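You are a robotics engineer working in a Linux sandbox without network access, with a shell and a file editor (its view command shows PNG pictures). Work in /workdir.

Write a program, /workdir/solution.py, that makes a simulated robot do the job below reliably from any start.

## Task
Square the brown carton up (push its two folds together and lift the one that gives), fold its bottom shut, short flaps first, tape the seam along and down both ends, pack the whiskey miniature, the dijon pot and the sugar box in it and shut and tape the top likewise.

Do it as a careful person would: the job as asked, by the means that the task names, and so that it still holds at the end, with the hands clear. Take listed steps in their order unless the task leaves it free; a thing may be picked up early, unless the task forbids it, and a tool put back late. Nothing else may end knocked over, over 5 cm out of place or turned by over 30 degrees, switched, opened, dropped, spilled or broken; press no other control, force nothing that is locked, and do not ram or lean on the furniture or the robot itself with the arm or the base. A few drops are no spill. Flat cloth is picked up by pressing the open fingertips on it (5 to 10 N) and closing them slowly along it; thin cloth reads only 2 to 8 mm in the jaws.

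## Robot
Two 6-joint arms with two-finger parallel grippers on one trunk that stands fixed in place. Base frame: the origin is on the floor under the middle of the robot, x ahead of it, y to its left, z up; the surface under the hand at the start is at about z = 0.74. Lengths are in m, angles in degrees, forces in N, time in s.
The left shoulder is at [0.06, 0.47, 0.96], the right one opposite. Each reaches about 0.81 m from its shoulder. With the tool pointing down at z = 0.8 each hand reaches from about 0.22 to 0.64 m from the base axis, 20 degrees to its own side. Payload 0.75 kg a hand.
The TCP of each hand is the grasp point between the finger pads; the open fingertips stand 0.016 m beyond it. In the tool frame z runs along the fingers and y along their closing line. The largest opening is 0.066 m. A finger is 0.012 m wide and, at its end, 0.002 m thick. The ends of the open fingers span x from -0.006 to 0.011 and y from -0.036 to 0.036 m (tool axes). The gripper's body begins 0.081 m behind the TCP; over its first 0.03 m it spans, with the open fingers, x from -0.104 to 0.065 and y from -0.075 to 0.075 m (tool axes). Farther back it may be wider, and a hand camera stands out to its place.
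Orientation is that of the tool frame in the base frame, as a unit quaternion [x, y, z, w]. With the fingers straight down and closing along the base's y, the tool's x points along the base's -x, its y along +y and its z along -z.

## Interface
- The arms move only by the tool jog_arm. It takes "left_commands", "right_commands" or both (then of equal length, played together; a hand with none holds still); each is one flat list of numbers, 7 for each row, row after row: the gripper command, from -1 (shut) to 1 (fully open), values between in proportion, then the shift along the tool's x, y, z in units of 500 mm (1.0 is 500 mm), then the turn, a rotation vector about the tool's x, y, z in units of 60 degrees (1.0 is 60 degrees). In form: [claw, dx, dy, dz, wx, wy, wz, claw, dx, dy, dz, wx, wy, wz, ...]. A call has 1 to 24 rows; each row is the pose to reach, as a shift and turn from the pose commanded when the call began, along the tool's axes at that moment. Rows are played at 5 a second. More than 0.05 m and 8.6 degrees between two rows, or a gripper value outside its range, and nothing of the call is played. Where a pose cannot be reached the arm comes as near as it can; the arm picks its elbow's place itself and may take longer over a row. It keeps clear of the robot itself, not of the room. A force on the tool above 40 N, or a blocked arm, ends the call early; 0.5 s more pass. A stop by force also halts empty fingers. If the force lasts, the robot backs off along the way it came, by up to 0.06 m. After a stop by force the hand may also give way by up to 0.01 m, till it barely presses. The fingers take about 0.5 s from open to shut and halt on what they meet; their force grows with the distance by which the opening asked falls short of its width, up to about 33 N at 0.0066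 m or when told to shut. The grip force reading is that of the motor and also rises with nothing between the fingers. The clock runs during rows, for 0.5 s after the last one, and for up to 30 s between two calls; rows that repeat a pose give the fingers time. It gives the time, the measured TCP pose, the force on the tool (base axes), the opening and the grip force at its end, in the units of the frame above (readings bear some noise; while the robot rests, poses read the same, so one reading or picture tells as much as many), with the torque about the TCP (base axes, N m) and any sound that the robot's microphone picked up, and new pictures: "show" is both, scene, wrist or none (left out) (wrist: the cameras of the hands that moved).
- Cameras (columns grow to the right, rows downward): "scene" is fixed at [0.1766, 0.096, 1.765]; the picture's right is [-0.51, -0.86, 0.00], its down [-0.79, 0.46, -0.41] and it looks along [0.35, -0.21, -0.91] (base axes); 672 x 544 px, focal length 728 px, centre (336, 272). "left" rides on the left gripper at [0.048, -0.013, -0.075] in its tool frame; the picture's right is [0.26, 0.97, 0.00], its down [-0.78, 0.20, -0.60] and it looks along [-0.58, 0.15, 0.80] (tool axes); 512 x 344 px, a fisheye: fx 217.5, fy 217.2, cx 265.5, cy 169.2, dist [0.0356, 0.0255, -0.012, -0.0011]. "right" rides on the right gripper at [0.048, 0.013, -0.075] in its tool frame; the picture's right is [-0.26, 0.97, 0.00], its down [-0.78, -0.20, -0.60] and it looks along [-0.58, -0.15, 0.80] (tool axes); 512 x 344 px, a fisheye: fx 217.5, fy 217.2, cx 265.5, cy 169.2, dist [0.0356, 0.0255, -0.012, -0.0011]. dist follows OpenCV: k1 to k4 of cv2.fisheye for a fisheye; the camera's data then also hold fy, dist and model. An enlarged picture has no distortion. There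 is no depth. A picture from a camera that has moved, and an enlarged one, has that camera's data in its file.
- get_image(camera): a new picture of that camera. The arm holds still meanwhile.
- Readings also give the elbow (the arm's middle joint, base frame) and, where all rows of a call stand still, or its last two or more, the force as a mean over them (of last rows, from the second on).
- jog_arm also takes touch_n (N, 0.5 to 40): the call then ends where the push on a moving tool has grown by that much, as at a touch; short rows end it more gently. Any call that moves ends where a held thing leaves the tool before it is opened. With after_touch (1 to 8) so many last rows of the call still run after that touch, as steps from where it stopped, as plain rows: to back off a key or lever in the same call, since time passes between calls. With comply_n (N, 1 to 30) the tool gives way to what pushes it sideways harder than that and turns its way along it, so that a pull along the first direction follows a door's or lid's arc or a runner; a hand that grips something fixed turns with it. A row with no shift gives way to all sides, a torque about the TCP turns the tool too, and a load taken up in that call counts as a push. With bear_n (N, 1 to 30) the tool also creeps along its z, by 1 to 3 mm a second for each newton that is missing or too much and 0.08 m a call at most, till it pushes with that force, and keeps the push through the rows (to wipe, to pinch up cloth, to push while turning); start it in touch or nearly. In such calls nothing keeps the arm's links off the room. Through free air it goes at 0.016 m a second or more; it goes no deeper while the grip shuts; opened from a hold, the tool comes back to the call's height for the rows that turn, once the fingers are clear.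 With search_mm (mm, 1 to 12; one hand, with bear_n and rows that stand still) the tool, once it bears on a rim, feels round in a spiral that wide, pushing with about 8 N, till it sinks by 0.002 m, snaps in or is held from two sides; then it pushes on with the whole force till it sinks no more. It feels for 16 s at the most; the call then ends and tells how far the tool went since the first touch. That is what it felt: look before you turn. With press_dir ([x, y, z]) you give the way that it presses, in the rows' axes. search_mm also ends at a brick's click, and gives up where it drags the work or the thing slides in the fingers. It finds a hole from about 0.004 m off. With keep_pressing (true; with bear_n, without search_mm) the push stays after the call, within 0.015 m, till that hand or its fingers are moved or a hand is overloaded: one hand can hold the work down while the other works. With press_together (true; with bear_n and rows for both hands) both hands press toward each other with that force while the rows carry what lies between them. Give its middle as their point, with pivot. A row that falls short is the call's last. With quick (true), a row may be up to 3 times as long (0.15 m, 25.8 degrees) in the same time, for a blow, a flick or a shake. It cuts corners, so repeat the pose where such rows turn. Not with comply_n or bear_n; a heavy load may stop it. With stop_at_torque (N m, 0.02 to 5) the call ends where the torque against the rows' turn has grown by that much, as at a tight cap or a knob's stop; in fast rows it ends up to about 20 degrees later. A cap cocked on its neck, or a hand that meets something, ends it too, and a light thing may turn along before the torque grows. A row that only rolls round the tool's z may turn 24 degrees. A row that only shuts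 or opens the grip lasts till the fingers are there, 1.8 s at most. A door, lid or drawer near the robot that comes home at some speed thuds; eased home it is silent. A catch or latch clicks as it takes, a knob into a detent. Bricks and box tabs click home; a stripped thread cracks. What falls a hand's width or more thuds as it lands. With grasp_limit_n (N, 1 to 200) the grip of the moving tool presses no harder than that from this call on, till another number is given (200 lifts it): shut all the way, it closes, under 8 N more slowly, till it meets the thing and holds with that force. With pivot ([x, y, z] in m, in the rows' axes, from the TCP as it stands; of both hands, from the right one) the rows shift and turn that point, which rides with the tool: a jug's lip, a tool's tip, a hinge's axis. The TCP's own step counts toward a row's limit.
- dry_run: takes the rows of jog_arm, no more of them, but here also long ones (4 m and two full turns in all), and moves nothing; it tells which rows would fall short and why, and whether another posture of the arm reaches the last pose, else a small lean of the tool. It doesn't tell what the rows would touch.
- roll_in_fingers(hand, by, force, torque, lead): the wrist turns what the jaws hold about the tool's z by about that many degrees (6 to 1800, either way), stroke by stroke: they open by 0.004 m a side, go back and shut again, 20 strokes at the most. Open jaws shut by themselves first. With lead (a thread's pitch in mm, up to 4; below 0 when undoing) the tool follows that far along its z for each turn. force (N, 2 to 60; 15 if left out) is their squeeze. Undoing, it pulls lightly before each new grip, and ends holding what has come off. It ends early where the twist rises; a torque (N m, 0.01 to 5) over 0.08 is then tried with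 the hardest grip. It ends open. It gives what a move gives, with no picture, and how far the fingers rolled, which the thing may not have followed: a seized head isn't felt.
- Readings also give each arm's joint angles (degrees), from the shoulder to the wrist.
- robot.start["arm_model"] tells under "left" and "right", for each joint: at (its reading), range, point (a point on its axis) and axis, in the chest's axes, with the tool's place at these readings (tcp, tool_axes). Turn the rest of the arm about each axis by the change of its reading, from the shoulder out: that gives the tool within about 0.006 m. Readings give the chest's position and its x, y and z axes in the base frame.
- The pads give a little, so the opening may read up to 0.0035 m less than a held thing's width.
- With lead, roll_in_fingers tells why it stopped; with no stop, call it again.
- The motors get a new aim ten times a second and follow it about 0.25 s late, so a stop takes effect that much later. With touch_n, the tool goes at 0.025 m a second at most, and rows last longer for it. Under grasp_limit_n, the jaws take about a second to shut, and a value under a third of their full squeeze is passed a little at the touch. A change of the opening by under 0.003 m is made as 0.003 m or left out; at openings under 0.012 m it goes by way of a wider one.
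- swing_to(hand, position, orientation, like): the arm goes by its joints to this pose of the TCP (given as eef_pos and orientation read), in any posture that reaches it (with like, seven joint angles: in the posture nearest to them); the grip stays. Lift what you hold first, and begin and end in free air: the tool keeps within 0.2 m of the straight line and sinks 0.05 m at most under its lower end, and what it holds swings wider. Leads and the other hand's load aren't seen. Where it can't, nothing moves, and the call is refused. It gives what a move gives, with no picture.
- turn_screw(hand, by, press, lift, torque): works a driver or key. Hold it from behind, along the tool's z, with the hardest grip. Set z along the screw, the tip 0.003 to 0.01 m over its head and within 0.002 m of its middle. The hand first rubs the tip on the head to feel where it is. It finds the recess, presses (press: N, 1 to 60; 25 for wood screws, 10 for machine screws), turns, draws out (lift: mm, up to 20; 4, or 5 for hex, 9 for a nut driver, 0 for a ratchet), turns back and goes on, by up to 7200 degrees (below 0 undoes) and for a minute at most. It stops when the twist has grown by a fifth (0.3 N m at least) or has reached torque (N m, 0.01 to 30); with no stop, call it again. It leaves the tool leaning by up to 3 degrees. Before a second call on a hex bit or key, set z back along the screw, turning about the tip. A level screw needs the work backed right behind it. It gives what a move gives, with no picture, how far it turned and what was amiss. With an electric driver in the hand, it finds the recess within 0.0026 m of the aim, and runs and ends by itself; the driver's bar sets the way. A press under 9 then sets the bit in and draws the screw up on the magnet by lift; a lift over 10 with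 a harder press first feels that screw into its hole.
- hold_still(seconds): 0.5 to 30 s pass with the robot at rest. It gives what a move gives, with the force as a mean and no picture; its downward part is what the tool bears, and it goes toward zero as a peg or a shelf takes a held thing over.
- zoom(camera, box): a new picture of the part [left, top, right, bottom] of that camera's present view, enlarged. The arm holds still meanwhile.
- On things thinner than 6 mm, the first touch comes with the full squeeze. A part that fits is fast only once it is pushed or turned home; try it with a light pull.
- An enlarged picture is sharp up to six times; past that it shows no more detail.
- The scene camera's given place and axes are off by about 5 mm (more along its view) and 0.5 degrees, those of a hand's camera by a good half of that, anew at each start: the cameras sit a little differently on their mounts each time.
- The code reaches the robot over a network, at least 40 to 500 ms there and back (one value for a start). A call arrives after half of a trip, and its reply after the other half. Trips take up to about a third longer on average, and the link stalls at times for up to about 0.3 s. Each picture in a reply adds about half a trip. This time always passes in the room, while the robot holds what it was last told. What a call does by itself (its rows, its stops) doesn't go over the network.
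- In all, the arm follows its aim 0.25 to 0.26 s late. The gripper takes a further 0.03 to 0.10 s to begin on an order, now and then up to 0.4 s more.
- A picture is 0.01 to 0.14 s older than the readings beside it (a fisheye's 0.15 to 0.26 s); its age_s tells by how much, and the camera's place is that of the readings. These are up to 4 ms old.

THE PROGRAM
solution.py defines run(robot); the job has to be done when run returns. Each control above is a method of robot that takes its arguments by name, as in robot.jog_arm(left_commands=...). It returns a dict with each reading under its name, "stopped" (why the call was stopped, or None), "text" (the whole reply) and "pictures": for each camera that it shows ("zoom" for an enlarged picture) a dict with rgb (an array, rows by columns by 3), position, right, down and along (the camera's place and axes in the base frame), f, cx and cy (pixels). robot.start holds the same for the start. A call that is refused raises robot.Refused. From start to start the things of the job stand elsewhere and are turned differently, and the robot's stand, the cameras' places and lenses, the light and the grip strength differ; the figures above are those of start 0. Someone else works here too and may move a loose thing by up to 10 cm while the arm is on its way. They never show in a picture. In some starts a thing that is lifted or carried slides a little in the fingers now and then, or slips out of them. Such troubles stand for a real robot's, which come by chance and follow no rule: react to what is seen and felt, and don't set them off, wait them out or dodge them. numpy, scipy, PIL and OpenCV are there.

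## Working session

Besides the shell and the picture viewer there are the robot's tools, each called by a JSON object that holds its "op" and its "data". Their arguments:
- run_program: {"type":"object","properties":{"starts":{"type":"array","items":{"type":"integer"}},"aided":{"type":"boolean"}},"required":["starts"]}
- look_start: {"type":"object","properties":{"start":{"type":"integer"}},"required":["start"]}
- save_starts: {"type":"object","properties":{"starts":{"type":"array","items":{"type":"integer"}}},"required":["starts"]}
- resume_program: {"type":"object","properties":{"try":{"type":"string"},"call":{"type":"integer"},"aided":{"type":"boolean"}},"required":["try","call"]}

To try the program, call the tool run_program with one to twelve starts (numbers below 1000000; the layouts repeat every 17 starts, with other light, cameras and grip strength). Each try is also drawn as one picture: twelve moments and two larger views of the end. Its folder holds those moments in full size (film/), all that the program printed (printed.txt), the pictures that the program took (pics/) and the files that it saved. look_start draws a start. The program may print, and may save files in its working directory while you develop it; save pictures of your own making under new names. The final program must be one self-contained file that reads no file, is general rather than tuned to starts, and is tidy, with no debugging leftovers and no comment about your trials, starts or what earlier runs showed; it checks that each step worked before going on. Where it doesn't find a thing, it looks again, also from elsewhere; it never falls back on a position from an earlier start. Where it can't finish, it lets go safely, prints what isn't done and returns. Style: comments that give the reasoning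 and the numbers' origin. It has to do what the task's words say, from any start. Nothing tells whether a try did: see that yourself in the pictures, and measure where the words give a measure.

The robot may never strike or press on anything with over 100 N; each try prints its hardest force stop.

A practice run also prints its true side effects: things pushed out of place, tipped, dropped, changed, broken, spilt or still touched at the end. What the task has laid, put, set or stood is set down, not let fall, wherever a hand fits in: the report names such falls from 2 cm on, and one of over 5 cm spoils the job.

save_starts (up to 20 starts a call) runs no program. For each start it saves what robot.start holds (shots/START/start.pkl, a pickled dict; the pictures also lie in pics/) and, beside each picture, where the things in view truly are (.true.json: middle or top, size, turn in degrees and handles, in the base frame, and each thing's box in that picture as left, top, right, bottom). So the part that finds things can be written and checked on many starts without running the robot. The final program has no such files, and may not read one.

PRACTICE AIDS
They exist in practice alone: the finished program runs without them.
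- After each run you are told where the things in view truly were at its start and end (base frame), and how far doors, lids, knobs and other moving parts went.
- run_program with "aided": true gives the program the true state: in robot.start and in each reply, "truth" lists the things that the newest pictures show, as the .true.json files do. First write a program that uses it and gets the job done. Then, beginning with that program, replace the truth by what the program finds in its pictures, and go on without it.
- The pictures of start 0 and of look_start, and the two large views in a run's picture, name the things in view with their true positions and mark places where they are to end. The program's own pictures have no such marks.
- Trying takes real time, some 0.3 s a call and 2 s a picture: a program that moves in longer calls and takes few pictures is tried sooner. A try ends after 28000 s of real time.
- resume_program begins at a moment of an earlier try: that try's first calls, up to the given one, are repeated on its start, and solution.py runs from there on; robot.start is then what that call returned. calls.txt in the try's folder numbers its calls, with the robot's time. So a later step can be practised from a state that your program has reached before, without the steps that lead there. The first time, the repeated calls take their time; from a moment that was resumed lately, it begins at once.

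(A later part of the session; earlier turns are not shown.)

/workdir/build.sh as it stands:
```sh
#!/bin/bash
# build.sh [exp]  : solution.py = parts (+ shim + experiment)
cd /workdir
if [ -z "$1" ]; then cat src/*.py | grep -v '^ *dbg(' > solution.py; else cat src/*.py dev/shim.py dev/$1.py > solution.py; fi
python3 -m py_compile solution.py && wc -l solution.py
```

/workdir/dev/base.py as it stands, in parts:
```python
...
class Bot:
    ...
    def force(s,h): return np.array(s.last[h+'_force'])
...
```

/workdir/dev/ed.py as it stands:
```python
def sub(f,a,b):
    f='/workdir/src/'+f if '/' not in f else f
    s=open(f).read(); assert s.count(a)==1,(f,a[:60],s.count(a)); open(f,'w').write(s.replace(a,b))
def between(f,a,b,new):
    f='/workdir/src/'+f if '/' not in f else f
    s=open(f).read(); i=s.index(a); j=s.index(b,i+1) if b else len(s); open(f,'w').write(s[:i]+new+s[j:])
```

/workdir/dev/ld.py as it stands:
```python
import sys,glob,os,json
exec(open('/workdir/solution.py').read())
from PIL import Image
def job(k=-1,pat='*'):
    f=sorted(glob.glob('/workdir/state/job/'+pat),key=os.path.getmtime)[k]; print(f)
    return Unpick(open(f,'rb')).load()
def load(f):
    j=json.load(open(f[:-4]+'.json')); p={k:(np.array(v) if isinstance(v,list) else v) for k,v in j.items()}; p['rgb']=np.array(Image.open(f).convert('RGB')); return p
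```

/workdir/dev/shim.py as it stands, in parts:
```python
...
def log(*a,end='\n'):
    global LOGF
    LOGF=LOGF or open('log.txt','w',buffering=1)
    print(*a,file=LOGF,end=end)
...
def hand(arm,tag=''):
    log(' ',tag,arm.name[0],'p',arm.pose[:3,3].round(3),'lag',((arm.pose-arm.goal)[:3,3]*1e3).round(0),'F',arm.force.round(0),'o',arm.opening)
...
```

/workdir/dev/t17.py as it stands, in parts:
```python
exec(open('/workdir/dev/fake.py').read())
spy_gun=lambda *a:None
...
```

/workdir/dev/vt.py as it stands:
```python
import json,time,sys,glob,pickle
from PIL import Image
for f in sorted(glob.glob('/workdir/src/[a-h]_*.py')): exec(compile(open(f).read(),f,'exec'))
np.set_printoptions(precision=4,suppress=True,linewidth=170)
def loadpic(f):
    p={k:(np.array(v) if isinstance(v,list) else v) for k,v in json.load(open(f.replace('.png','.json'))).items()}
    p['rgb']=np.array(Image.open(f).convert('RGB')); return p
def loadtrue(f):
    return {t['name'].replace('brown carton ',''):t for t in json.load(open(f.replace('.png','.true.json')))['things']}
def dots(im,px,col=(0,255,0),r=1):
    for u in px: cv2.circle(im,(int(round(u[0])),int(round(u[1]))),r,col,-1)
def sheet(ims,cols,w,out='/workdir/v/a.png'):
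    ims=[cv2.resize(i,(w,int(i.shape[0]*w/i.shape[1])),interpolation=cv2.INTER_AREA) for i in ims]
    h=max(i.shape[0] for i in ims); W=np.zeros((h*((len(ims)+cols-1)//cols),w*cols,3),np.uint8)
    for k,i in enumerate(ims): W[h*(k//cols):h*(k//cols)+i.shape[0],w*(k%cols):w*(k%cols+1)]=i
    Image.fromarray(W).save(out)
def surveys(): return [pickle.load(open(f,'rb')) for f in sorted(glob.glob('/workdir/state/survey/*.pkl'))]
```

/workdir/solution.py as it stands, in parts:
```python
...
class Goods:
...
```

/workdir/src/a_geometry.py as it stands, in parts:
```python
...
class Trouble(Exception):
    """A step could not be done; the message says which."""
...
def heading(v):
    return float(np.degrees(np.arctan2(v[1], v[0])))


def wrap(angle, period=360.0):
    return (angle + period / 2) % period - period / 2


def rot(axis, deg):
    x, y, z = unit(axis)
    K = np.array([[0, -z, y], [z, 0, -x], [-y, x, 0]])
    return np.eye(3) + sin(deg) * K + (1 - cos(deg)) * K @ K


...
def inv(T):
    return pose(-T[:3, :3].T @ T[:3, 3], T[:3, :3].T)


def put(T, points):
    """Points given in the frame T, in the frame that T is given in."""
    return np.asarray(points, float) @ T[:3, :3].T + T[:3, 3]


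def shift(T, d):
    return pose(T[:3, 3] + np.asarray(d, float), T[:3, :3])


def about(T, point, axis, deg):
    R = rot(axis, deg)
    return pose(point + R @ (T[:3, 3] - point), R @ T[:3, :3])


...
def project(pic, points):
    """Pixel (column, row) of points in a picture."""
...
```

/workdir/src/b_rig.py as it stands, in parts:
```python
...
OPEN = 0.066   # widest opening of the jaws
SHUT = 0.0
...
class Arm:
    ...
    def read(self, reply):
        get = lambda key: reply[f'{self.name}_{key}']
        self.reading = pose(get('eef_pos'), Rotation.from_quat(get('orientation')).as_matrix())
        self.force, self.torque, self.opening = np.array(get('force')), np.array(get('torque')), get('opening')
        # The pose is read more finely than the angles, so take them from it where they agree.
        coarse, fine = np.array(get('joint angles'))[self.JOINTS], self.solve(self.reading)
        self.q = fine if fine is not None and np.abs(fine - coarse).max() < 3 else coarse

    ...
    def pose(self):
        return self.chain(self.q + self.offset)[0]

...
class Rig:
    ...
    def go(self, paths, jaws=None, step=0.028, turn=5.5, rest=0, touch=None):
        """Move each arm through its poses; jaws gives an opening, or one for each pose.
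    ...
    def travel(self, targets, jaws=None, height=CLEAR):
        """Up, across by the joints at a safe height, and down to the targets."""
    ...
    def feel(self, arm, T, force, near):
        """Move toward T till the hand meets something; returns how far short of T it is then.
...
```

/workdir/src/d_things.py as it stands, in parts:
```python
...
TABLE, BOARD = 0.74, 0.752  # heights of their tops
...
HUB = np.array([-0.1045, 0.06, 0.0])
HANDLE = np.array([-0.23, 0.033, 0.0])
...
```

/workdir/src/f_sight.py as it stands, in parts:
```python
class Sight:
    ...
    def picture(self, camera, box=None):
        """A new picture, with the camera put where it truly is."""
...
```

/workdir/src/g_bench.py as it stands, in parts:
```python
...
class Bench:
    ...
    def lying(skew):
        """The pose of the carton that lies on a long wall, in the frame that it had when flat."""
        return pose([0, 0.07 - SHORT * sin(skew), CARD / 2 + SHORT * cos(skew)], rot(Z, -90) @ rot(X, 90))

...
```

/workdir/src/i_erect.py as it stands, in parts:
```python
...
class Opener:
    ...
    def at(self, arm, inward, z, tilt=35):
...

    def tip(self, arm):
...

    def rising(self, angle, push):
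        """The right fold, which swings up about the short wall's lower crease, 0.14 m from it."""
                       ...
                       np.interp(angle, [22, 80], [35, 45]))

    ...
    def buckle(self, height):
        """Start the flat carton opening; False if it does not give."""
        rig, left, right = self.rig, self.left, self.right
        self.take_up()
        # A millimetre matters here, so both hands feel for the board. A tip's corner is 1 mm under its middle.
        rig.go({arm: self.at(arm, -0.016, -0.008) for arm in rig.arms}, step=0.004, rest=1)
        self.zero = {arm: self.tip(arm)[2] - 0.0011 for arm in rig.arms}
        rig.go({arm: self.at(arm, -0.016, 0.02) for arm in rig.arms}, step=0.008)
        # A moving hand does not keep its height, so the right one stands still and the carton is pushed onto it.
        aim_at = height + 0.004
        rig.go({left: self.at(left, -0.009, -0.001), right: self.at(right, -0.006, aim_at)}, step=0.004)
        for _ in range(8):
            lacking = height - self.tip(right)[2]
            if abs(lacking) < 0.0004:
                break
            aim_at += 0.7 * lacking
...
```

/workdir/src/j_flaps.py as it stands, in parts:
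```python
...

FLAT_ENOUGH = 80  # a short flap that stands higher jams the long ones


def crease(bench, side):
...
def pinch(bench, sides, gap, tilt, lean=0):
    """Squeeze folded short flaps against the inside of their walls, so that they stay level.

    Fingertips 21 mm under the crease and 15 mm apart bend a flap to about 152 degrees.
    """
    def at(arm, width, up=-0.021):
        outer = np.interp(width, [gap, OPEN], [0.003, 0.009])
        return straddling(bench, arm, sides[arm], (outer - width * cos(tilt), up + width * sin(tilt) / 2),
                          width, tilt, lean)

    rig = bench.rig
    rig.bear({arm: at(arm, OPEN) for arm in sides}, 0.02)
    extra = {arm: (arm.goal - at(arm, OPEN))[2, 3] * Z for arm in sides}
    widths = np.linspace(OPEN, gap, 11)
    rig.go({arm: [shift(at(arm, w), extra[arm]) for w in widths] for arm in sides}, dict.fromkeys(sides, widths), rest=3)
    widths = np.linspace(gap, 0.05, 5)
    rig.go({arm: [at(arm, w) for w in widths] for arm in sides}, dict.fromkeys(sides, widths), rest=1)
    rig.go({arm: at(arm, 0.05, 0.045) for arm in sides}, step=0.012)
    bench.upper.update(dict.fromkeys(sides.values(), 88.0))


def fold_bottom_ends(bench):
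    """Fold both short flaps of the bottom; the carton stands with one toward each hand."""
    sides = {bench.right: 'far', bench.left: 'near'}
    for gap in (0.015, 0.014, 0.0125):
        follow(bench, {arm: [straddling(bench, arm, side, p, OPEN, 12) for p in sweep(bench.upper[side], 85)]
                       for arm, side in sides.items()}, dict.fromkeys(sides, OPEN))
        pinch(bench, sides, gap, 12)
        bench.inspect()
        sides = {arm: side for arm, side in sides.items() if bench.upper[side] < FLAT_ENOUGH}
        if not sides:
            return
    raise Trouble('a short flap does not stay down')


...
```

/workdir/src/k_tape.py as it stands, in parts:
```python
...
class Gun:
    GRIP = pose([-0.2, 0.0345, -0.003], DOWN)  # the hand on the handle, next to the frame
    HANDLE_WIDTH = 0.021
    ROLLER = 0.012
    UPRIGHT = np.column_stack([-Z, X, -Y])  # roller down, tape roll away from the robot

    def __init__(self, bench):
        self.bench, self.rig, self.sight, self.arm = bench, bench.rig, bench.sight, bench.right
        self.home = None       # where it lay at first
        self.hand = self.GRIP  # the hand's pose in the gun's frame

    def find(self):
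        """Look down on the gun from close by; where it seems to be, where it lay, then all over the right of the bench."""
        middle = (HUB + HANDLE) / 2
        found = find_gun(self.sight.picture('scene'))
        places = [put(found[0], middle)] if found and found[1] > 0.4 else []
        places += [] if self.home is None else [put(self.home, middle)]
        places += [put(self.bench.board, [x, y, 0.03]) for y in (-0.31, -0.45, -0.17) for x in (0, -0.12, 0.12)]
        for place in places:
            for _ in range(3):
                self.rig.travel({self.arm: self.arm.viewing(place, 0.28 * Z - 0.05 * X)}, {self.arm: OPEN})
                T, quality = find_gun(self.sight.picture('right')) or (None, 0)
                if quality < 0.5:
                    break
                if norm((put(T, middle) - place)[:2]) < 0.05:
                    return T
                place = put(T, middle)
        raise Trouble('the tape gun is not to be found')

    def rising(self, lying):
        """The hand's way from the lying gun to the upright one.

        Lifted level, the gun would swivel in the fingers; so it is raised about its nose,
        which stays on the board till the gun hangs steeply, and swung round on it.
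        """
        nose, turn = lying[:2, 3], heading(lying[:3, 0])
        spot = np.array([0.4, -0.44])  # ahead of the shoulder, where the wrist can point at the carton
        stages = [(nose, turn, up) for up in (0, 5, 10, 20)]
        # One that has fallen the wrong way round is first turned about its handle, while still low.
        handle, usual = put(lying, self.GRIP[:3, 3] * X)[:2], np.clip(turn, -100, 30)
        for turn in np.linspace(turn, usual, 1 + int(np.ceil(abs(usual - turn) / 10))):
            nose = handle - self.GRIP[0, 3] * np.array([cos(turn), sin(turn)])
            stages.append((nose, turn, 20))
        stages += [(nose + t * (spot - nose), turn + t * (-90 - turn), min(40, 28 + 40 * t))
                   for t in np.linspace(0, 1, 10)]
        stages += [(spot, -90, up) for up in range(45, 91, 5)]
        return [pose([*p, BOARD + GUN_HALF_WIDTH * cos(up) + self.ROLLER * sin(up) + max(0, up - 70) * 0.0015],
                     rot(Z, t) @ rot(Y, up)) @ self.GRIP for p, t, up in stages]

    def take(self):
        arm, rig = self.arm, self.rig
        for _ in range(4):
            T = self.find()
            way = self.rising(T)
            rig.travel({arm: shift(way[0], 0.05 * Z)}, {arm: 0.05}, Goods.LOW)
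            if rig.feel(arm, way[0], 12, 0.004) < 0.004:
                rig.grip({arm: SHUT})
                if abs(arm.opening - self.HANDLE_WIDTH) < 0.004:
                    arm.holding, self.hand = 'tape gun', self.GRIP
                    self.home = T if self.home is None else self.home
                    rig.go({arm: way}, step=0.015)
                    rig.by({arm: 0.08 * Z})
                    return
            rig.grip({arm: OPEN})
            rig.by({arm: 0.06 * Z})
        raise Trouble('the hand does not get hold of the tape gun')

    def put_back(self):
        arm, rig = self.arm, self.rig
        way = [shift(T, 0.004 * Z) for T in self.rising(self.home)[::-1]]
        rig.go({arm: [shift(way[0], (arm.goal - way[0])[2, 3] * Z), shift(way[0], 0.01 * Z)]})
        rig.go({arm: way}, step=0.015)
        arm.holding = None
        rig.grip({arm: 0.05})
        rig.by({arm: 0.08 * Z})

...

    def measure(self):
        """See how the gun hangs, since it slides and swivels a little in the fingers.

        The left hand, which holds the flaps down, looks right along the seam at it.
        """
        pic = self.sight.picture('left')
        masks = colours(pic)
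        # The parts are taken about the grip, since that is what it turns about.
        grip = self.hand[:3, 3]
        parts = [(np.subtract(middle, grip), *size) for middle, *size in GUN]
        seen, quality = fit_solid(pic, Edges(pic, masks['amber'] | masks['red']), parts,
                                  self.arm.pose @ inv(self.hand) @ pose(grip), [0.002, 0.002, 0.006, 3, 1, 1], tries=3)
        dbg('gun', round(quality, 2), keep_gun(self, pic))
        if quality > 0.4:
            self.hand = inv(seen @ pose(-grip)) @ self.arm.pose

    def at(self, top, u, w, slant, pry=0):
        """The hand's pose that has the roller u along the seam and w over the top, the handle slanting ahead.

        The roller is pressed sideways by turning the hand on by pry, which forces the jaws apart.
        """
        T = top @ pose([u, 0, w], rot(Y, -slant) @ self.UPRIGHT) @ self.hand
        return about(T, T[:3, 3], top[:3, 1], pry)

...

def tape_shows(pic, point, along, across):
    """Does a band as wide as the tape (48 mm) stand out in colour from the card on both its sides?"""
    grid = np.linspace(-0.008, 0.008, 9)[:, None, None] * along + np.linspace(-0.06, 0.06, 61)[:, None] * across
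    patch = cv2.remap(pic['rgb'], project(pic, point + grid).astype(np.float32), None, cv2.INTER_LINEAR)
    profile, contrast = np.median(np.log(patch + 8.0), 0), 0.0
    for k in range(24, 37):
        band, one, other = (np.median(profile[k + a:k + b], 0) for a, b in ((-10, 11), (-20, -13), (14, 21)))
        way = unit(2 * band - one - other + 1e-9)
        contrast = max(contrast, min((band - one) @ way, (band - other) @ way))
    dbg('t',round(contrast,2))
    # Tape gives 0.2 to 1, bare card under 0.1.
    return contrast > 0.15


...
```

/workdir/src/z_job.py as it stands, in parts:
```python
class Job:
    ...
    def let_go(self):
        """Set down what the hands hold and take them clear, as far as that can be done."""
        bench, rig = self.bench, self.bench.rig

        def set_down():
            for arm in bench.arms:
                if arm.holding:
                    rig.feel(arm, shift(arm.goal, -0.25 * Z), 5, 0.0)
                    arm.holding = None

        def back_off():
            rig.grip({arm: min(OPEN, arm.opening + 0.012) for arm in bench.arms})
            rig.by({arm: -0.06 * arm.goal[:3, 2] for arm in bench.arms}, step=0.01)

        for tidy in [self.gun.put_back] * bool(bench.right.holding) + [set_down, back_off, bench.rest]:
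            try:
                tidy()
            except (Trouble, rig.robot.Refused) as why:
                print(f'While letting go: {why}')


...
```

View /workdir/v/a.png

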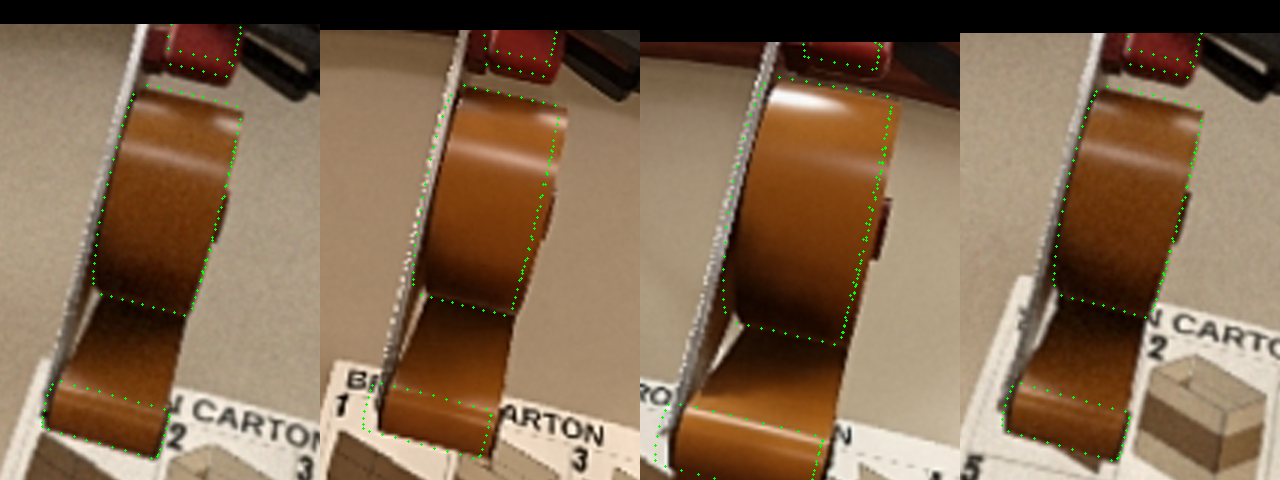

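```bash
cd /workdir && cat > /tmp/e4.py <<'EOF'
import sys; sys.path.insert(0,'/workdir/dev')
from ed import *
between('k_tape.py','    def measure(self):','    def at(self, top','''    def measure(self):
        """See how far the gun has swivelled sideways in the fingers.

        The left hand, which holds the flaps down, looks right along the seam at the tape over the roller.
        """
        T, grip = self.arm.pose @ inv(self.hand), self.hand[:3, 3]
        profile = cross_section(self.sight.picture('left'), put(T, -0.025 * X), T[:3, 0], T[:3, 2])
        # Red over blue: the tape's logarithm is 0.7 or more above that of anything behind it.
        band = np.convolve(profile[:, 0] - profile[:, 2], [-1 / 12] * 6 + [1 / 24] * 24 + [-1 / 12] * 6, 'valid')
        aside = 0.002 * (band.argmax() - (len(band) - 1) / 2)
        dbg('gun', round(band.max(), 2), round(aside * 1e3))
        if band.max() > 0.35:
            self.hand = about(self.hand, grip, Y, np.degrees(aside / (-0.025 - grip[0])))

''')
between('k_tape.py','def tape_shows(','    for k in range(24, 37)','''def cross_section(pic, point, along, across):
    """The logarithms of the colours on a line across a band, every 2 mm up to 80 mm from the point."""
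    grid = np.linspace(-0.008, 0.008, 9)[:, None, None] * along + np.linspace(-0.08, 0.08, 81)[:, None] * across
    patch = cv2.remap(pic['rgb'], project(pic, point + grid).astype(np.float32), None, cv2.INTER_LINEAR)
    return np.median(np.log(patch + 8.0), 0)


def tape_shows(pic, point, along, across):
    """Does a band as wide as the tape (48 mm) stand out in colour from the card on both its sides?"""
    profile, contrast = cross_section(pic, point, along, across), 0.0
''')
sub('k_tape.py','for k in range(24, 37)','for k in range(34, 47)')
# a gun that has fallen the wrong way round
between('k_tape.py','        # One that has fallen the wrong way round','        stages += [(nose + t','')
between('k_tape.py','    def take(self):','    def put_back(self):','''    def seize(self, T):
        """Grip the handle with the hand at T; False if it is not there."""
        arm, rig = self.arm, self.rig
        rig.travel({arm: shift(T, 0.05 * Z)}, {arm: 0.05}, Goods.LOW)
        if rig.feel(arm, T, 12, 0.004) < 0.004:
            rig.grip({arm: SHUT})
            if abs(arm.opening - self.HANDLE_WIDTH) < 0.004:
                arm.holding, self.hand = 'tape gun', self.GRIP
                return True
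        self.release(OPEN)
        return False

    def release(self, jaws=0.05):
        self.arm.holding = None
        self.rig.grip({self.arm: jaws})
        self.rig.by({self.arm: 0.08 * Z})

    def slew(self, lying):
        """Drag a gun that has fallen the wrong way round back toward its usual heading, about its middle."""
        turn = heading(lying[:3, 0]) % 360
        by = np.clip((0 if turn < 145 else 290) - turn, -110, 110)
        start, end = put(lying, self.MIDDLE), np.array([self.bench.board[0, 3], -0.34, lying[2, 3]])
        # The hand takes it whichever way round leaves its wrist the room to turn.
        grip = self.GRIP @ pose(R=rot(Z, 180 * (abs(wrap(turn + by / 2 - 15)) > 90)))
        if self.seize(lying @ grip):
            self.rig.go({self.arm: [shift(about(lying, start, Z, t * by), t * (end - start)) @ pose(R=rot(Y, up)) @ grip
                                    for t, up in zip([0, *np.linspace(0, 1, 12), 1], [5] * 13 + [1])]}, step=0.015)
            self.release()

    def take(self):
        for _ in range(6):
            T = self.find()
            way = self.rising(T)
            if not -100 < heading(T[:3, 0]) < 30:
                self.slew(T)
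            elif self.seize(way[0]):
                self.home = T if self.home is None else self.home
                self.rig.go({self.arm: way}, step=0.015)
                return self.rig.by({self.arm: 0.08 * Z})
        raise Trouble('the hand does not get hold of the tape gun')

''')
sub('k_tape.py','''        arm.holding = None
        rig.grip({arm: 0.05})
        rig.by({arm: 0.08 * Z})

    def recover''','''        self.release()

    def recover''')
sub('k_tape.py','''        middle = (HUB + HANDLE) / 2
''','''        middle = self.MIDDLE
''')
sub('k_tape.py','''    ROLLER = 0.012
''','''    MIDDLE = np.array([-0.14, 0.04, 0.0])
    ROLLER = 0.012  # its radius with the tape on it
''')
sub('z_job.py','''                    rig.feel(arm, shift(arm.goal, -0.25 * Z), 5, 0.0)
                    arm.holding = None
''','''                    arm.holding = None
                    rig.feel(arm, shift(arm.goal, (TABLE + 0.02 - arm.goal[2, 3]) * Z), 5, 0.0)
''')
sub('z_job.py','[self.gun.put_back] * bool(bench.right.holding)','[self.gun.put_back] * self.gun.is_raised()')
sub('k_tape.py','''    def put_back(self):''','''    def is_raised(self):
        return bool(self.arm.holding) and (self.arm.goal @ inv(self.hand))[2, 0] < -0.6

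    def put_back(self):''')
# tighter pinch
s=open('/workdir/src/j_flaps.py').read().replace('for gap in (0.015, 0.014, 0.0125):','for gap in PINCHES:')
s=s.replace("FLAT_ENOUGH = 80  # a short flap that stands higher jams the long ones\n","FLAT_ENOUGH = 80  # a short flap that stands higher jams the long ones\nPINCHES = (0.0125, 0.01, 0.007)  # the jaws' openings for a first, second and third pinch\n")
s=s.replace("Fingertips 21 mm under the crease and 15 mm apart bend a flap to about 152 degrees.","Fingertips 21 mm under the crease and 12.5 mm apart bend a flap to about 160 degrees; it springs back to 90.")
open('/workdir/src/j_flaps.py','w').write(s)
# gentle zeroing
sub('i_erect.py','''        rig.go({arm: self.at(arm, -0.016, -0.008) for arm in rig.arms}, step=0.004, rest=1)
        self.zero = {arm: self.tip(arm)[2] - 0.0011 for arm in rig.arms}
''','''        for arm in rig.arms:
            for depth in (0.003, 0.005, 0.007, 0.009):
                rig.go({arm: self.at(arm, -0.016, -depth)}, step=0.004, rest=1)
                if self.tip(arm)[2] > 0.0035 - depth:
                    break
            dbg('zero', depth, arm.force.round())
            self.zero[arm] = self.tip(arm)[2] - 0.0011
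''')
EOF
python3 /tmp/e4.py && ./build.sh go && cat > /tmp/a.py <<'EOF'
exec(open('/workdir/dev/ld.py').read())
import types
dbg=lambda *a:print(*a[1:],end=' ')
for f in sorted(glob.glob('/workdir/state/gun/*.pkl'),key=os.path.getmtime):
    pic,P,H,G=pickle.load(open(f,'rb'))
    g=types.SimpleNamespace(arm=types.SimpleNamespace(pose=P),sight=types.SimpleNamespace(picture=lambda c:pic))
    for tilt in (0,7):
        g.hand=about(Gun.GRIP,Gun.GRIP[:3,3],Y,tilt); Gun.measure(g); print('err',round(((P@inv(g.hand))[1,3]-G[1,3])*1e3),end=' | ')
    print()
EOF
python3 /tmp/a.py | paste - - 
```

```text
2356 solution.py
1.37 -5 	Traceback (most recent call last):
  File "/tmp/a.py", line 8, in <module>
    g.hand=about(Gun.GRIP,Gun.GRIP[:3,3],Y,tilt); Gun.measure(g); print('err',round(((P@inv(g.hand))[1,3]-G[1,3])*1e3),end=' | ')
                                                  ~~~~~~~~~~~^^^
  File "<string>", line 2346, in new
  File "<string>", line 2338, in gun_err
AttributeError: 'NoneType' object has no attribute 'get_image'
```

```bash
cd /workdir && cat > /tmp/e5.py <<'EOF'
import sys; sys.path.insert(0,'/workdir/dev')
from ed import *
between('i_erect.py','            for depth in (0.003, 0.005','            self.zero[arm] = self.tip','''            for z in np.arange(-0.001, -0.012, -0.0015):
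                before = self.tip(arm)[2]
                rig.go({arm: self.at(arm, -0.016, z)}, step=0.004, rest=1)
                if self.tip(arm)[2] > max(z + 0.003, before - 0.0004):
                    break
            dbg('zero', round(z * 1e3, 1), arm.force.round())
''')
EOF
python3 /tmp/e5.py; ./build.sh go; sed -i "1s#.*#exec(open('/workdir/dev/vt.py').read()); import os; exec(open('/workdir/src/k_tape.py').read())#" /tmp/a.py; python3 /tmp/a.py | paste - - 
```

```text
2357 solution.py
1.37 -5 err 0 | 1.41 -27 err 1 | 	1.35 -5 err 0 | 1.39 -27 err 1 | 
1.42 -1 err -6 | 1.41 -23 err -5 | 	1.41 -9 err -5 | 1.41 -31 err -5 | 
1.05 -9 err 1 | 1.14 -31 err 2 | 	1.41 -3 err -4 | 1.42 -23 err -6 | 
1.13 -5 err -5 | 1.24 -27 err -5 | 	1.09 -9 err -1 | 1.21 -31 err -1 | 
0.71 -13 err -7 | 0.79 -35 err -7 | 	0.95 -9 err -4 | 1.06 -31 err -3 | 
1.4 -3 err -5 | 1.43 -25 err -4 | 	1.31 -5 err -3 | 1.3 -27 err -2 | 
1.49 -7 err -7 | 1.42 -27 err -8 | 	1.46 -5 err 1 | 1.43 -27 err 2 | 
1.22 -11 err 0 | 1.26 -33 err 1 | 	1.13 -15 err -6 | 1.24 -35 err -7 | 
1.37 -7 err 1 | 1.49 -29 err 2 | 	0.95 -11 err 1 | 1.08 -31 err -1 | 
1.4 -1 err -9 | 1.38 -23 err -8 | 	1.24 -9 err -7 | 1.27 -31 err -6 | 
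```

```bash
cd /workdir; cp solution.py /tmp/last_go.py
```

```text
(no output)
```

{"op": "run_program", "data": {"starts": [5,6,7,8,9,10], "aided": true}}

```text
start 5: the program ran to its end; ended at 1458 s after 833 calls; force stops 0; side effects: none; picture: runs/111_start5/film.png
truly, at the start (base frame, m): brown carton middle [0.472, -0.029, 0.754], turned -90.0 degrees; whiskey miniature middle [0.428, 0.197, 0.792], turned 85.0 degrees; brown carton inside top [0.428, -0.029, 0.825], turned -90.0 degrees; dijon pot middle [0.527, 0.25, 0.785], turned -83.0 degrees; sugar box middle [0.621, 0.118, 0.791], turned 100.0 degrees; brown carton back bottom flap middle [0.385, -0.169, 0.763], turned to 0.0 degrees (shut 90.0, open 0.0); brown carton front bottom flap middle [0.386, -0.029, 0.754], turned to 0.0 degrees (shut 90.0, open 0.0); brown carton left bottom flap middle [0.39, 0.001, 0.76], turned to 0.0 degrees (shut 90.0, open 0.0); brown carton back wall middle [0.472, -0.169, 0.763], turned to 178.0 degrees (shut 90.0, open 0.0); brown carton left wall middle [0.472, 0.001, 0.76], turned to 2.0 degrees (shut 90.0, open 0.0); grey packing board middle [0.497, -0.1, 0.746], turned -90.0 degrees; brown carton back top flap middle [0.558, -0.17, 0.763], turned to 0.0 degrees (shut 90.0, open 0.0); brown carton left top flap middle [0.555, 0.0, 0.76], turned to 0.0 degrees (shut 90.0, open 0.0); brown carton front top flap middle [0.559, -0.03, 0.754], turned to 0.0 degrees (shut 90.0, open 0.0)
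truly, at the end (base frame, m): brown carton middle [0.427, -0.138, 0.804], turned 179.0 degrees
truly, parts that move: brown carton back bottom flap turns from 90 (shut) to 0 (open) degrees: 0 at the start, 0 to 90.4 on the way, 90 at the end; brown carton front bottom flap turns from 90 (shut) to 0 (open) degrees: 0 at the start, -0.6 to 90.4 on the way, 90 at the end; brown carton left bottom flap turns from 90 (shut) to 0 (open) degrees: 0 at the start, 0 to 161.5 on the way, 89.7 at the end; brown carton back wall turns from 90 (shut) to 0 (open) degrees: 178 at the start, 45 to 178 on the way, 92.7 at the end; brown carton left wall turns from 90 (shut) to 0 (open) degrees: 2 at the start, 2 to 135 on the way, 87.3 at the end; brown carton back top flap turns from 90 (shut) to 0 (open) degrees: 0 at the start, -108.7 to 90.4 on the way, 90.2 at the end; brown carton left top flap turns from 90 (shut) to 0 (open) degrees: 0 at the start, -0.4 to 162 on the way, 90.1 at the end; brown carton front top flap turns from 90 (shut) to 0 (open) degrees: 0 at the start, -109.6 to 90.4 on the way, 90.2 at the end
D0#72 D1#164 D2#248 D3#273 D4#295 D5#317 D6#334 D7#419 D8#445 D9#486 D10#667 D11#750 D12#828 D13#833

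start 6: the program ran to its end; ended at 940 s after 594 calls; force stops 0; side effects: none; picture: runs/111_start6/film.png
truly, at the start (base frame, m): brown carton middle [0.403, -0.232, 0.754], turned -91.0 degrees; whiskey miniature middle [0.273, -0.007, 0.792], turned -127.0 degrees; brown carton inside top [0.358, -0.231, 0.825], turned -91.0 degrees; dijon pot middle [0.397, 0.154, 0.785], turned 68.0 degrees; sugar box middle [0.425, -0.04, 0.791], turned 97.0 degrees; brown carton back wall middle [0.4, -0.372, 0.763], turned to 178.0 degrees (shut 90.0, open 0.0); brown carton back top flap middle [0.487, -0.373, 0.763], turned to 0.0 degrees (shut 90.0, open 0.0); brown carton back bottom flap middle [0.314, -0.37, 0.763], turned to 0.0 degrees (shut 90.0, open 0.0); brown carton left wall middle [0.403, -0.202, 0.76], turned to 2.0 degrees (shut 90.0, open 0.0); grey packing board middle [0.352, -0.238, 0.746], turned -91.0 degrees; brown carton front top flap middle [0.489, -0.233, 0.754], turned to 0.0 degrees (shut 90.0, open 0.0); brown carton front bottom flap middle [0.316, -0.23, 0.754], turned to 0.0 degrees (shut 90.0, open 0.0); brown carton left top flap middle [0.486, -0.203, 0.76], turned to 0.0 degrees (shut 90.0, open 0.0); brown carton left bottom flap middle [0.321, -0.2, 0.76], turned to 0.0 degrees (shut 90.0, open 0.0); carton leaflet middle [0.657, -0.265, 0.873], turned -90.0 degrees; red tape gun middle [0.346, -0.553, 0.781], turned -1.0 degrees
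truly, at the end (base frame, m): brown carton middle [0.342, 0.137, 0.874], turned -8.0 degrees; whiskey miniature middle [0.431, 0.462, 0.78], turned -128.0 degrees; brown carton inside top [0.352, 0.212, 0.912], turned -8.0 degrees; dijon pot middle [0.314, 0.46, 0.773], turned 68.0 degrees; sugar box middle [0.551, 0.457, 0.779], turned 99.0 degrees; brown carton back bottom flap middle [0.365, 0.258, 0.938], turned to 47.9 degrees (shut 90.0, open 0.0); brown carton left bottom flap middle [0.29, 0.219, 0.914], turned to 90.3 degrees (shut 90.0, open 0.0); brown carton back wall middle [0.369, 0.278, 0.862], turned to 92.8 degrees (shut 90.0, open 0.0); brown carton left wall middle [0.255, 0.222, 0.867], turned to 87.2 degrees (shut 90.0, open 0.0); brown carton right bottom flap middle [0.421, 0.203, 0.915], turned to 89.5 degrees (shut 90.0, open 0.0); brown carton front bottom flap middle [0.342, 0.146, 0.96], turned to 2.3 degrees (shut 90.0, open 0.0); brown carton back top flap middle [0.369, 0.269, 0.776], turned to 1.4 degrees (shut 90.0, open 0.0); red tape gun middle [0.346, -0.553, 0.781], turned -1.0 degrees; brown carton left top flap middle [0.255, 0.215, 0.785], turned to 1.3 degrees (shut 90.0, open 0.0); brown carton front top flap middle [0.341, 0.13, 0.788], turned to 0.3 degrees (shut 90.0, open 0.0)
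truly, parts that move: brown carton back wall turns from 90 (shut) to 0 (open) degrees: 178 at the start, 45 to 178 on the way, 92.8 at the end; brown carton back top flap turns from 90 (shut) to 0 (open) degrees: 0 at the start, -0.6 to 13.2 on the way, 1.4 at the end; brown carton back bottom flap turns from 90 (shut) to 0 (open) degrees: 0 at the start, -1.5 to 87 on the way, 47.9 at the end; brown carton left wall turns from 90 (shut) to 0 (open) degrees: 2 at the start, 2 to 135 on the way, 87.2 at the end; brown carton front top flap turns from 90 (shut) to 0 (open) degrees: 0 at the start, -2.6 to 3.4 on the way, 0.3 at the end; brown carton front bottom flap turns from 90 (shut) to 0 (open) degrees: 0 at the start, -1.5 to 2.6 on the way, 2.3 at the end; brown carton left top flap turns from 90 (shut) to 0 (open) degrees: 0 at the start, 0 to 1.4 on the way, 1.3 at the end; brown carton left bottom flap turns from 90 (shut) to 0 (open) degrees: 0 at the start, 0 to 162.4 on the way, 90.3 at the end
D0#77 D1#180 D2#267 D3#290 D4#311 D5#335 Trouble with folding the bottom's long flaps: the long flaps do not fold.
Trouble with folding the bottom's long flaps: the long flaps do not fold.
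Trouble with folding the bottom's long flaps: the long flaps do not fold.

start 7: the program ran to its end; ended at 1552 s after 792 calls; force stops 0; side effects: none; picture: runs/111_start7/film.png
truly, at the start (base frame, m): brown carton middle [0.372, -0.195, 0.754], turned -90.0 degrees; whiskey miniature middle [0.413, 0.083, 0.792], turned -80.0 degrees; brown carton inside top [0.327, -0.195, 0.825], turned -90.0 degrees; dijon pot middle [0.268, 0.078, 0.785], turned -80.0 degrees; sugar box middle [0.512, 0.064, 0.791], turned 2.0 degrees; brown carton back wall middle [0.372, -0.335, 0.763], turned to 178.0 degrees (shut 90.0, open 0.0); brown carton back top flap middle [0.458, -0.335, 0.763], turned to 0.0 degrees (shut 90.0, open 0.0); brown carton back bottom flap middle [0.286, -0.335, 0.763], turned to 0.0 degrees (shut 90.0, open 0.0); grey packing board middle [0.397, -0.265, 0.746], turned -90.0 degrees; brown carton front top flap middle [0.458, -0.195, 0.754], turned to 0.0 degrees (shut 90.0, open 0.0); brown carton left wall middle [0.372, -0.165, 0.76], turned to 2.0 degrees (shut 90.0, open 0.0); brown carton left top flap middle [0.454, -0.165, 0.76], turned to 0.0 degrees (shut 90.0, open 0.0); brown carton left bottom flap middle [0.29, -0.165, 0.76], turned to 0.0 degrees (shut 90.0, open 0.0); brown carton front bottom flap middle [0.286, -0.195, 0.754], turned to 0.0 degrees (shut 90.0, open 0.0); red tape gun middle [0.396, -0.58, 0.781], turned 0.0 degrees; carton leaflet middle [0.724, -0.23, 0.873], turned -89.0 degrees
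truly, at the end (base frame, m): brown carton middle [0.406, -0.141, 0.804], turned 177.0 degrees; red tape gun middle [0.413, -0.574, 0.781], turned 0.0 degrees
truly, parts that move: brown carton back wall turns from 90 (shut) to 0 (open) degrees: 178 at the start, 45 to 178 on the way, 92.7 at the end; brown carton back top flap turns from 90 (shut) to 0 (open) degrees: 0 at the start, -106.8 to 90.4 on the way, 90.2 at the end; brown carton back bottom flap turns from 90 (shut) to 0 (open) degrees: 0 at the start, 0 to 90.4 on the way, 90 at the end; brown carton front top flap turns from 90 (shut) to 0 (open) degrees: 0 at the start, -107.9 to 90.4 on the way, 90.2 at the end; brown carton left wall turns from 90 (shut) to 0 (open) degrees: 2 at the start, 2 to 135 on the way, 87.3 at the end; brown carton left top flap turns from 90 (shut) to 0 (open) degrees: 0 at the start, -0.2 to 163.7 on the way, 89.9 at the end; brown carton left bottom flap turns from 90 (shut) to 0 (open) degrees: 0 at the start, 0 to 158.8 on the way, 89.7 at the end; brown carton front bottom flap turns from 90 (shut) to 0 (open) degrees: 0 at the start, 0 to 90.4 on the way, 90 at the end
D0#69 D1#168 D2#254 D3#274 D4#297 D5#317 D6#338 D7#417 D8#440 D9#479 D10#614 D11#702 D12#785 D13#792

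start 8: the program ran to its end; ended at 1761 s after 875 calls; force stops 0; side effects: none; picture: runs/111_start8/film.png
truly, at the start (base frame, m): brown carton middle [0.322, -0.195, 0.754], turned -90.0 degrees; whiskey miniature middle [0.347, -0.01, 0.792], turned 143.0 degrees; brown carton inside top [0.277, -0.195, 0.825], turned -90.0 degrees; dijon pot middle [0.386, 0.108, 0.785], turned 104.0 degrees; sugar box middle [0.504, -0.025, 0.791], turned -15.0 degrees; brown carton back wall middle [0.322, -0.335, 0.763], turned to 178.0 degrees (shut 90.0, open 0.0); brown carton back top flap middle [0.408, -0.335, 0.763], turned to 0.0 degrees (shut 90.0, open 0.0); grey packing board middle [0.347, -0.265, 0.746], turned -90.0 degrees; brown carton back bottom flap middle [0.236, -0.335, 0.763], turned to 0.0 degrees (shut 90.0, open 0.0); brown carton front top flap middle [0.408, -0.195, 0.754], turned to 0.0 degrees (shut 90.0, open 0.0); brown carton left wall middle [0.322, -0.165, 0.76], turned to 2.0 degrees (shut 90.0, open 0.0); brown carton left top flap middle [0.404, -0.165, 0.76], turned to 0.0 degrees (shut 90.0, open 0.0); brown carton front bottom flap middle [0.236, -0.195, 0.754], turned to 0.0 degrees (shut 90.0, open 0.0); brown carton left bottom flap middle [0.24, -0.165, 0.76], turned to 0.0 degrees (shut 90.0, open 0.0); carton leaflet middle [0.66, -0.251, 0.873], turned -90.0 degrees; red tape gun middle [0.346, -0.58, 0.781], turned 0.0 degrees
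truly, at the end (base frame, m): brown carton middle [0.379, -0.124, 0.804], turned -175.0 degrees; red tape gun middle [0.364, -0.574, 0.781], turned 0.0 degrees
truly, parts that move: brown carton back wall turns from 90 (shut) to 0 (open) degrees: 178 at the start, 45 to 178 on the way, 92.6 at the end; brown carton back top flap turns from 90 (shut) to 0 (open) degrees: 0 at the start, -111.9 to 90.4 on the way, 90.2 at the end; brown carton back bottom flap turns from 90 (shut) to 0 (open) degrees: 0 at the start, 0 to 90.4 on the way, 90 at the end; brown carton front top flap turns from 90 (shut) to 0 (open) degrees: 0 at the start, -110.5 to 90.4 on the way, 90.2 at the end; brown carton left wall turns from 90 (shut) to 0 (open) degrees: 2 at the start, 2 to 135.1 on the way, 87.4 at the end; brown carton left top flap turns from 90 (shut) to 0 (open) degrees: 0 at the start, -0.2 to 164.9 on the way, 93.3 at the end; brown carton front bottom flap turns from 90 (shut) to 0 (open) degrees: 0 at the start, -0.7 to 90.5 on the way, 90 at the end; brown carton left bottom flap turns from 90 (shut) to 0 (open) degrees: 0 at the start, 0 to 164 on the way, 92.2 at the end
D0#78 D1#186 D2#266 D3#291 D4#316 D5#343 D6#365 D7#454 D8#481 D9#517 D10#695 D11#783 D12#869 D13#875

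start 9: the program ran to its end; ended at 1481 s after 884 calls; force stops 0; side effects: none; picture: runs/111_start9/film.png
truly, at the start (base frame, m): brown carton middle [0.428, -0.157, 0.754], turned -90.0 degrees; whiskey miniature middle [0.345, 0.157, 0.792], turned 141.0 degrees; brown carton inside top [0.383, -0.157, 0.825], turned -90.0 degrees; dijon pot middle [0.476, 0.256, 0.766], turned -2.0 degrees; sugar box middle [0.598, 0.102, 0.791], turned 97.0 degrees; brown carton left bottom flap middle [0.346, -0.127, 0.76], turned to 0.0 degrees (shut 90.0, open 0.0); brown carton front bottom flap middle [0.342, -0.157, 0.754], turned to 0.0 degrees (shut 90.0, open 0.0); brown carton left wall middle [0.428, -0.127, 0.76], turned to 2.0 degrees (shut 90.0, open 0.0); brown carton back bottom flap middle [0.342, -0.297, 0.763], turned to 0.0 degrees (shut 90.0, open 0.0); brown carton back wall middle [0.428, -0.297, 0.763], turned to 178.0 degrees (shut 90.0, open 0.0); grey packing board middle [0.453, -0.227, 0.746], turned -90.0 degrees; brown carton left top flap middle [0.511, -0.127, 0.76], turned to 0.0 degrees (shut 90.0, open 0.0); brown carton front top flap middle [0.514, -0.157, 0.754], turned to 0.0 degrees (shut 90.0, open 0.0); brown carton back top flap middle [0.514, -0.297, 0.763], turned to 0.0 degrees (shut 90.0, open 0.0); red tape gun middle [0.451, -0.542, 0.781], turned 0.0 degrees; carton leaflet middle [0.772, -0.151, 0.873], turned -88.0 degrees
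truly, at the end (base frame, m): brown carton middle [0.406, -0.127, 0.804], turned 177.0 degrees; red tape gun middle [0.472, -0.538, 0.781], turned 1.0 degrees
truly, parts that move: brown carton left bottom flap turns from 90 (shut) to 0 (open) degrees: 0 at the start, 0 to 162.5 on the way, 89.7 at the end; brown carton front bottom flap turns from 90 (shut) to 0 (open) degrees: 0 at the start, 0 to 90.4 on the way, 90 at the end; brown carton left wall turns from 90 (shut) to 0 (open) degrees: 2 at the start, 2 to 135 on the way, 87.5 at the end; brown carton back bottom flap turns from 90 (shut) to 0 (open) degrees: 0 at the start, 0 to 90.4 on the way, 90 at the end; brown carton back wall turns from 90 (shut) to 0 (open) degrees: 178 at the start, 45 to 178 on the way, 92.5 at the end; brown carton left top flap turns from 90 (shut) to 0 (open) degrees: 0 at the start, -0.2 to 160.5 on the way, 90 at the end; brown carton front top flap turns from 90 (shut) to 0 (open) degrees: 0 at the start, -109.6 to 90.4 on the way, 90.2 at the end; brown carton back top flap turns from 90 (shut) to 0 (open) degrees: 0 at the start, -109 to 90.4 on the way, 90.2 at the end
D0#76 D1#170 D2#253 D3#277 D4#296 D5#317 D6#336 D7#425 D8#451 D9#489 D10#626 D11#713 D12#876 D13#884

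start 10: the program ran to its end; ended at 1330 s after 801 calls; force stops 0; side effects: none; picture: runs/111_start10/film.png
truly, at the start (base frame, m): whiskey miniature middle [0.51, 0.194, 0.792], turned 76.0 degrees; brown carton inside top [0.428, -0.093, 0.825], turned -87.0 degrees; dijon pot middle [0.492, 0.11, 0.785], turned -112.0 degrees; sugar box middle [0.616, 0.108, 0.791], turned -108.0 degrees; brown carton front bottom flap middle [0.386, -0.096, 0.754], turned to 0.0 degrees (shut 90.0, open 0.0); brown carton left bottom flap middle [0.388, -0.065, 0.76], turned to 0.0 degrees (shut 90.0, open 0.0); brown carton back bottom flap middle [0.394, -0.235, 0.763], turned to 0.0 degrees (shut 90.0, open 0.0); brown carton left wall middle [0.47, -0.06, 0.76], turned to 2.0 degrees (shut 90.0, open 0.0); grey packing board middle [0.452, -0.224, 0.746], turned -91.0 degrees; brown carton back wall middle [0.481, -0.23, 0.763], turned to 178.0 degrees (shut 90.0, open 0.0); brown carton left top flap middle [0.553, -0.055, 0.76], turned to 0.0 degrees (shut 90.0, open 0.0); brown carton front top flap middle [0.558, -0.085, 0.754], turned to 0.0 degrees (shut 90.0, open 0.0); brown carton back top flap middle [0.567, -0.225, 0.763], turned to 0.0 degrees (shut 90.0, open 0.0)
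truly, at the end (base frame, m): brown carton middle [0.411, -0.144, 0.804], turned 177.0 degrees; red tape gun middle [0.458, -0.535, 0.781], turned -1.0 degrees
truly, parts that move: brown carton front bottom flap turns from 90 (shut) to 0 (open) degrees: 0 at the start, -0.4 to 90.4 on the way, 90 at the end; brown carton left bottom flap turns from 90 (shut) to 0 (open) degrees: 0 at the start, 0 to 158.1 on the way, 89.7 at the end; brown carton back bottom flap turns from 90 (shut) to 0 (open) degrees: 0 at the start, 0 to 90.4 on the way, 90 at the end; brown carton left wall turns from 90 (shut) to 0 (open) degrees: 2 at the start, 2 to 135 on the way, 87.4 at the end; brown carton back wall turns from 90 (shut) to 0 (open) degrees: 178 at the start, 45 to 178 on the way, 92.6 at the end; brown carton left top flap turns from 90 (shut) to 0 (open) degrees: 0 at the start, -0.1 to 163 on the way, 91.3 at the end; brown carton front top flap turns from 90 (shut) to 0 (open) degrees: 0 at the start, -108.1 to 90.4 on the way, 90.2 at the end; brown carton back top flap turns from 90 (shut) to 0 (open) degrees: 0 at the start, -105.9 to 90.4 on the way, 90.2 at the end
D0#66 D1#168 D2#257 D3#276 D4#299 D5#324 D6#345 D7#431 D8#454 D9#495 D10#631 D11#717 D12#796 D13#801
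```

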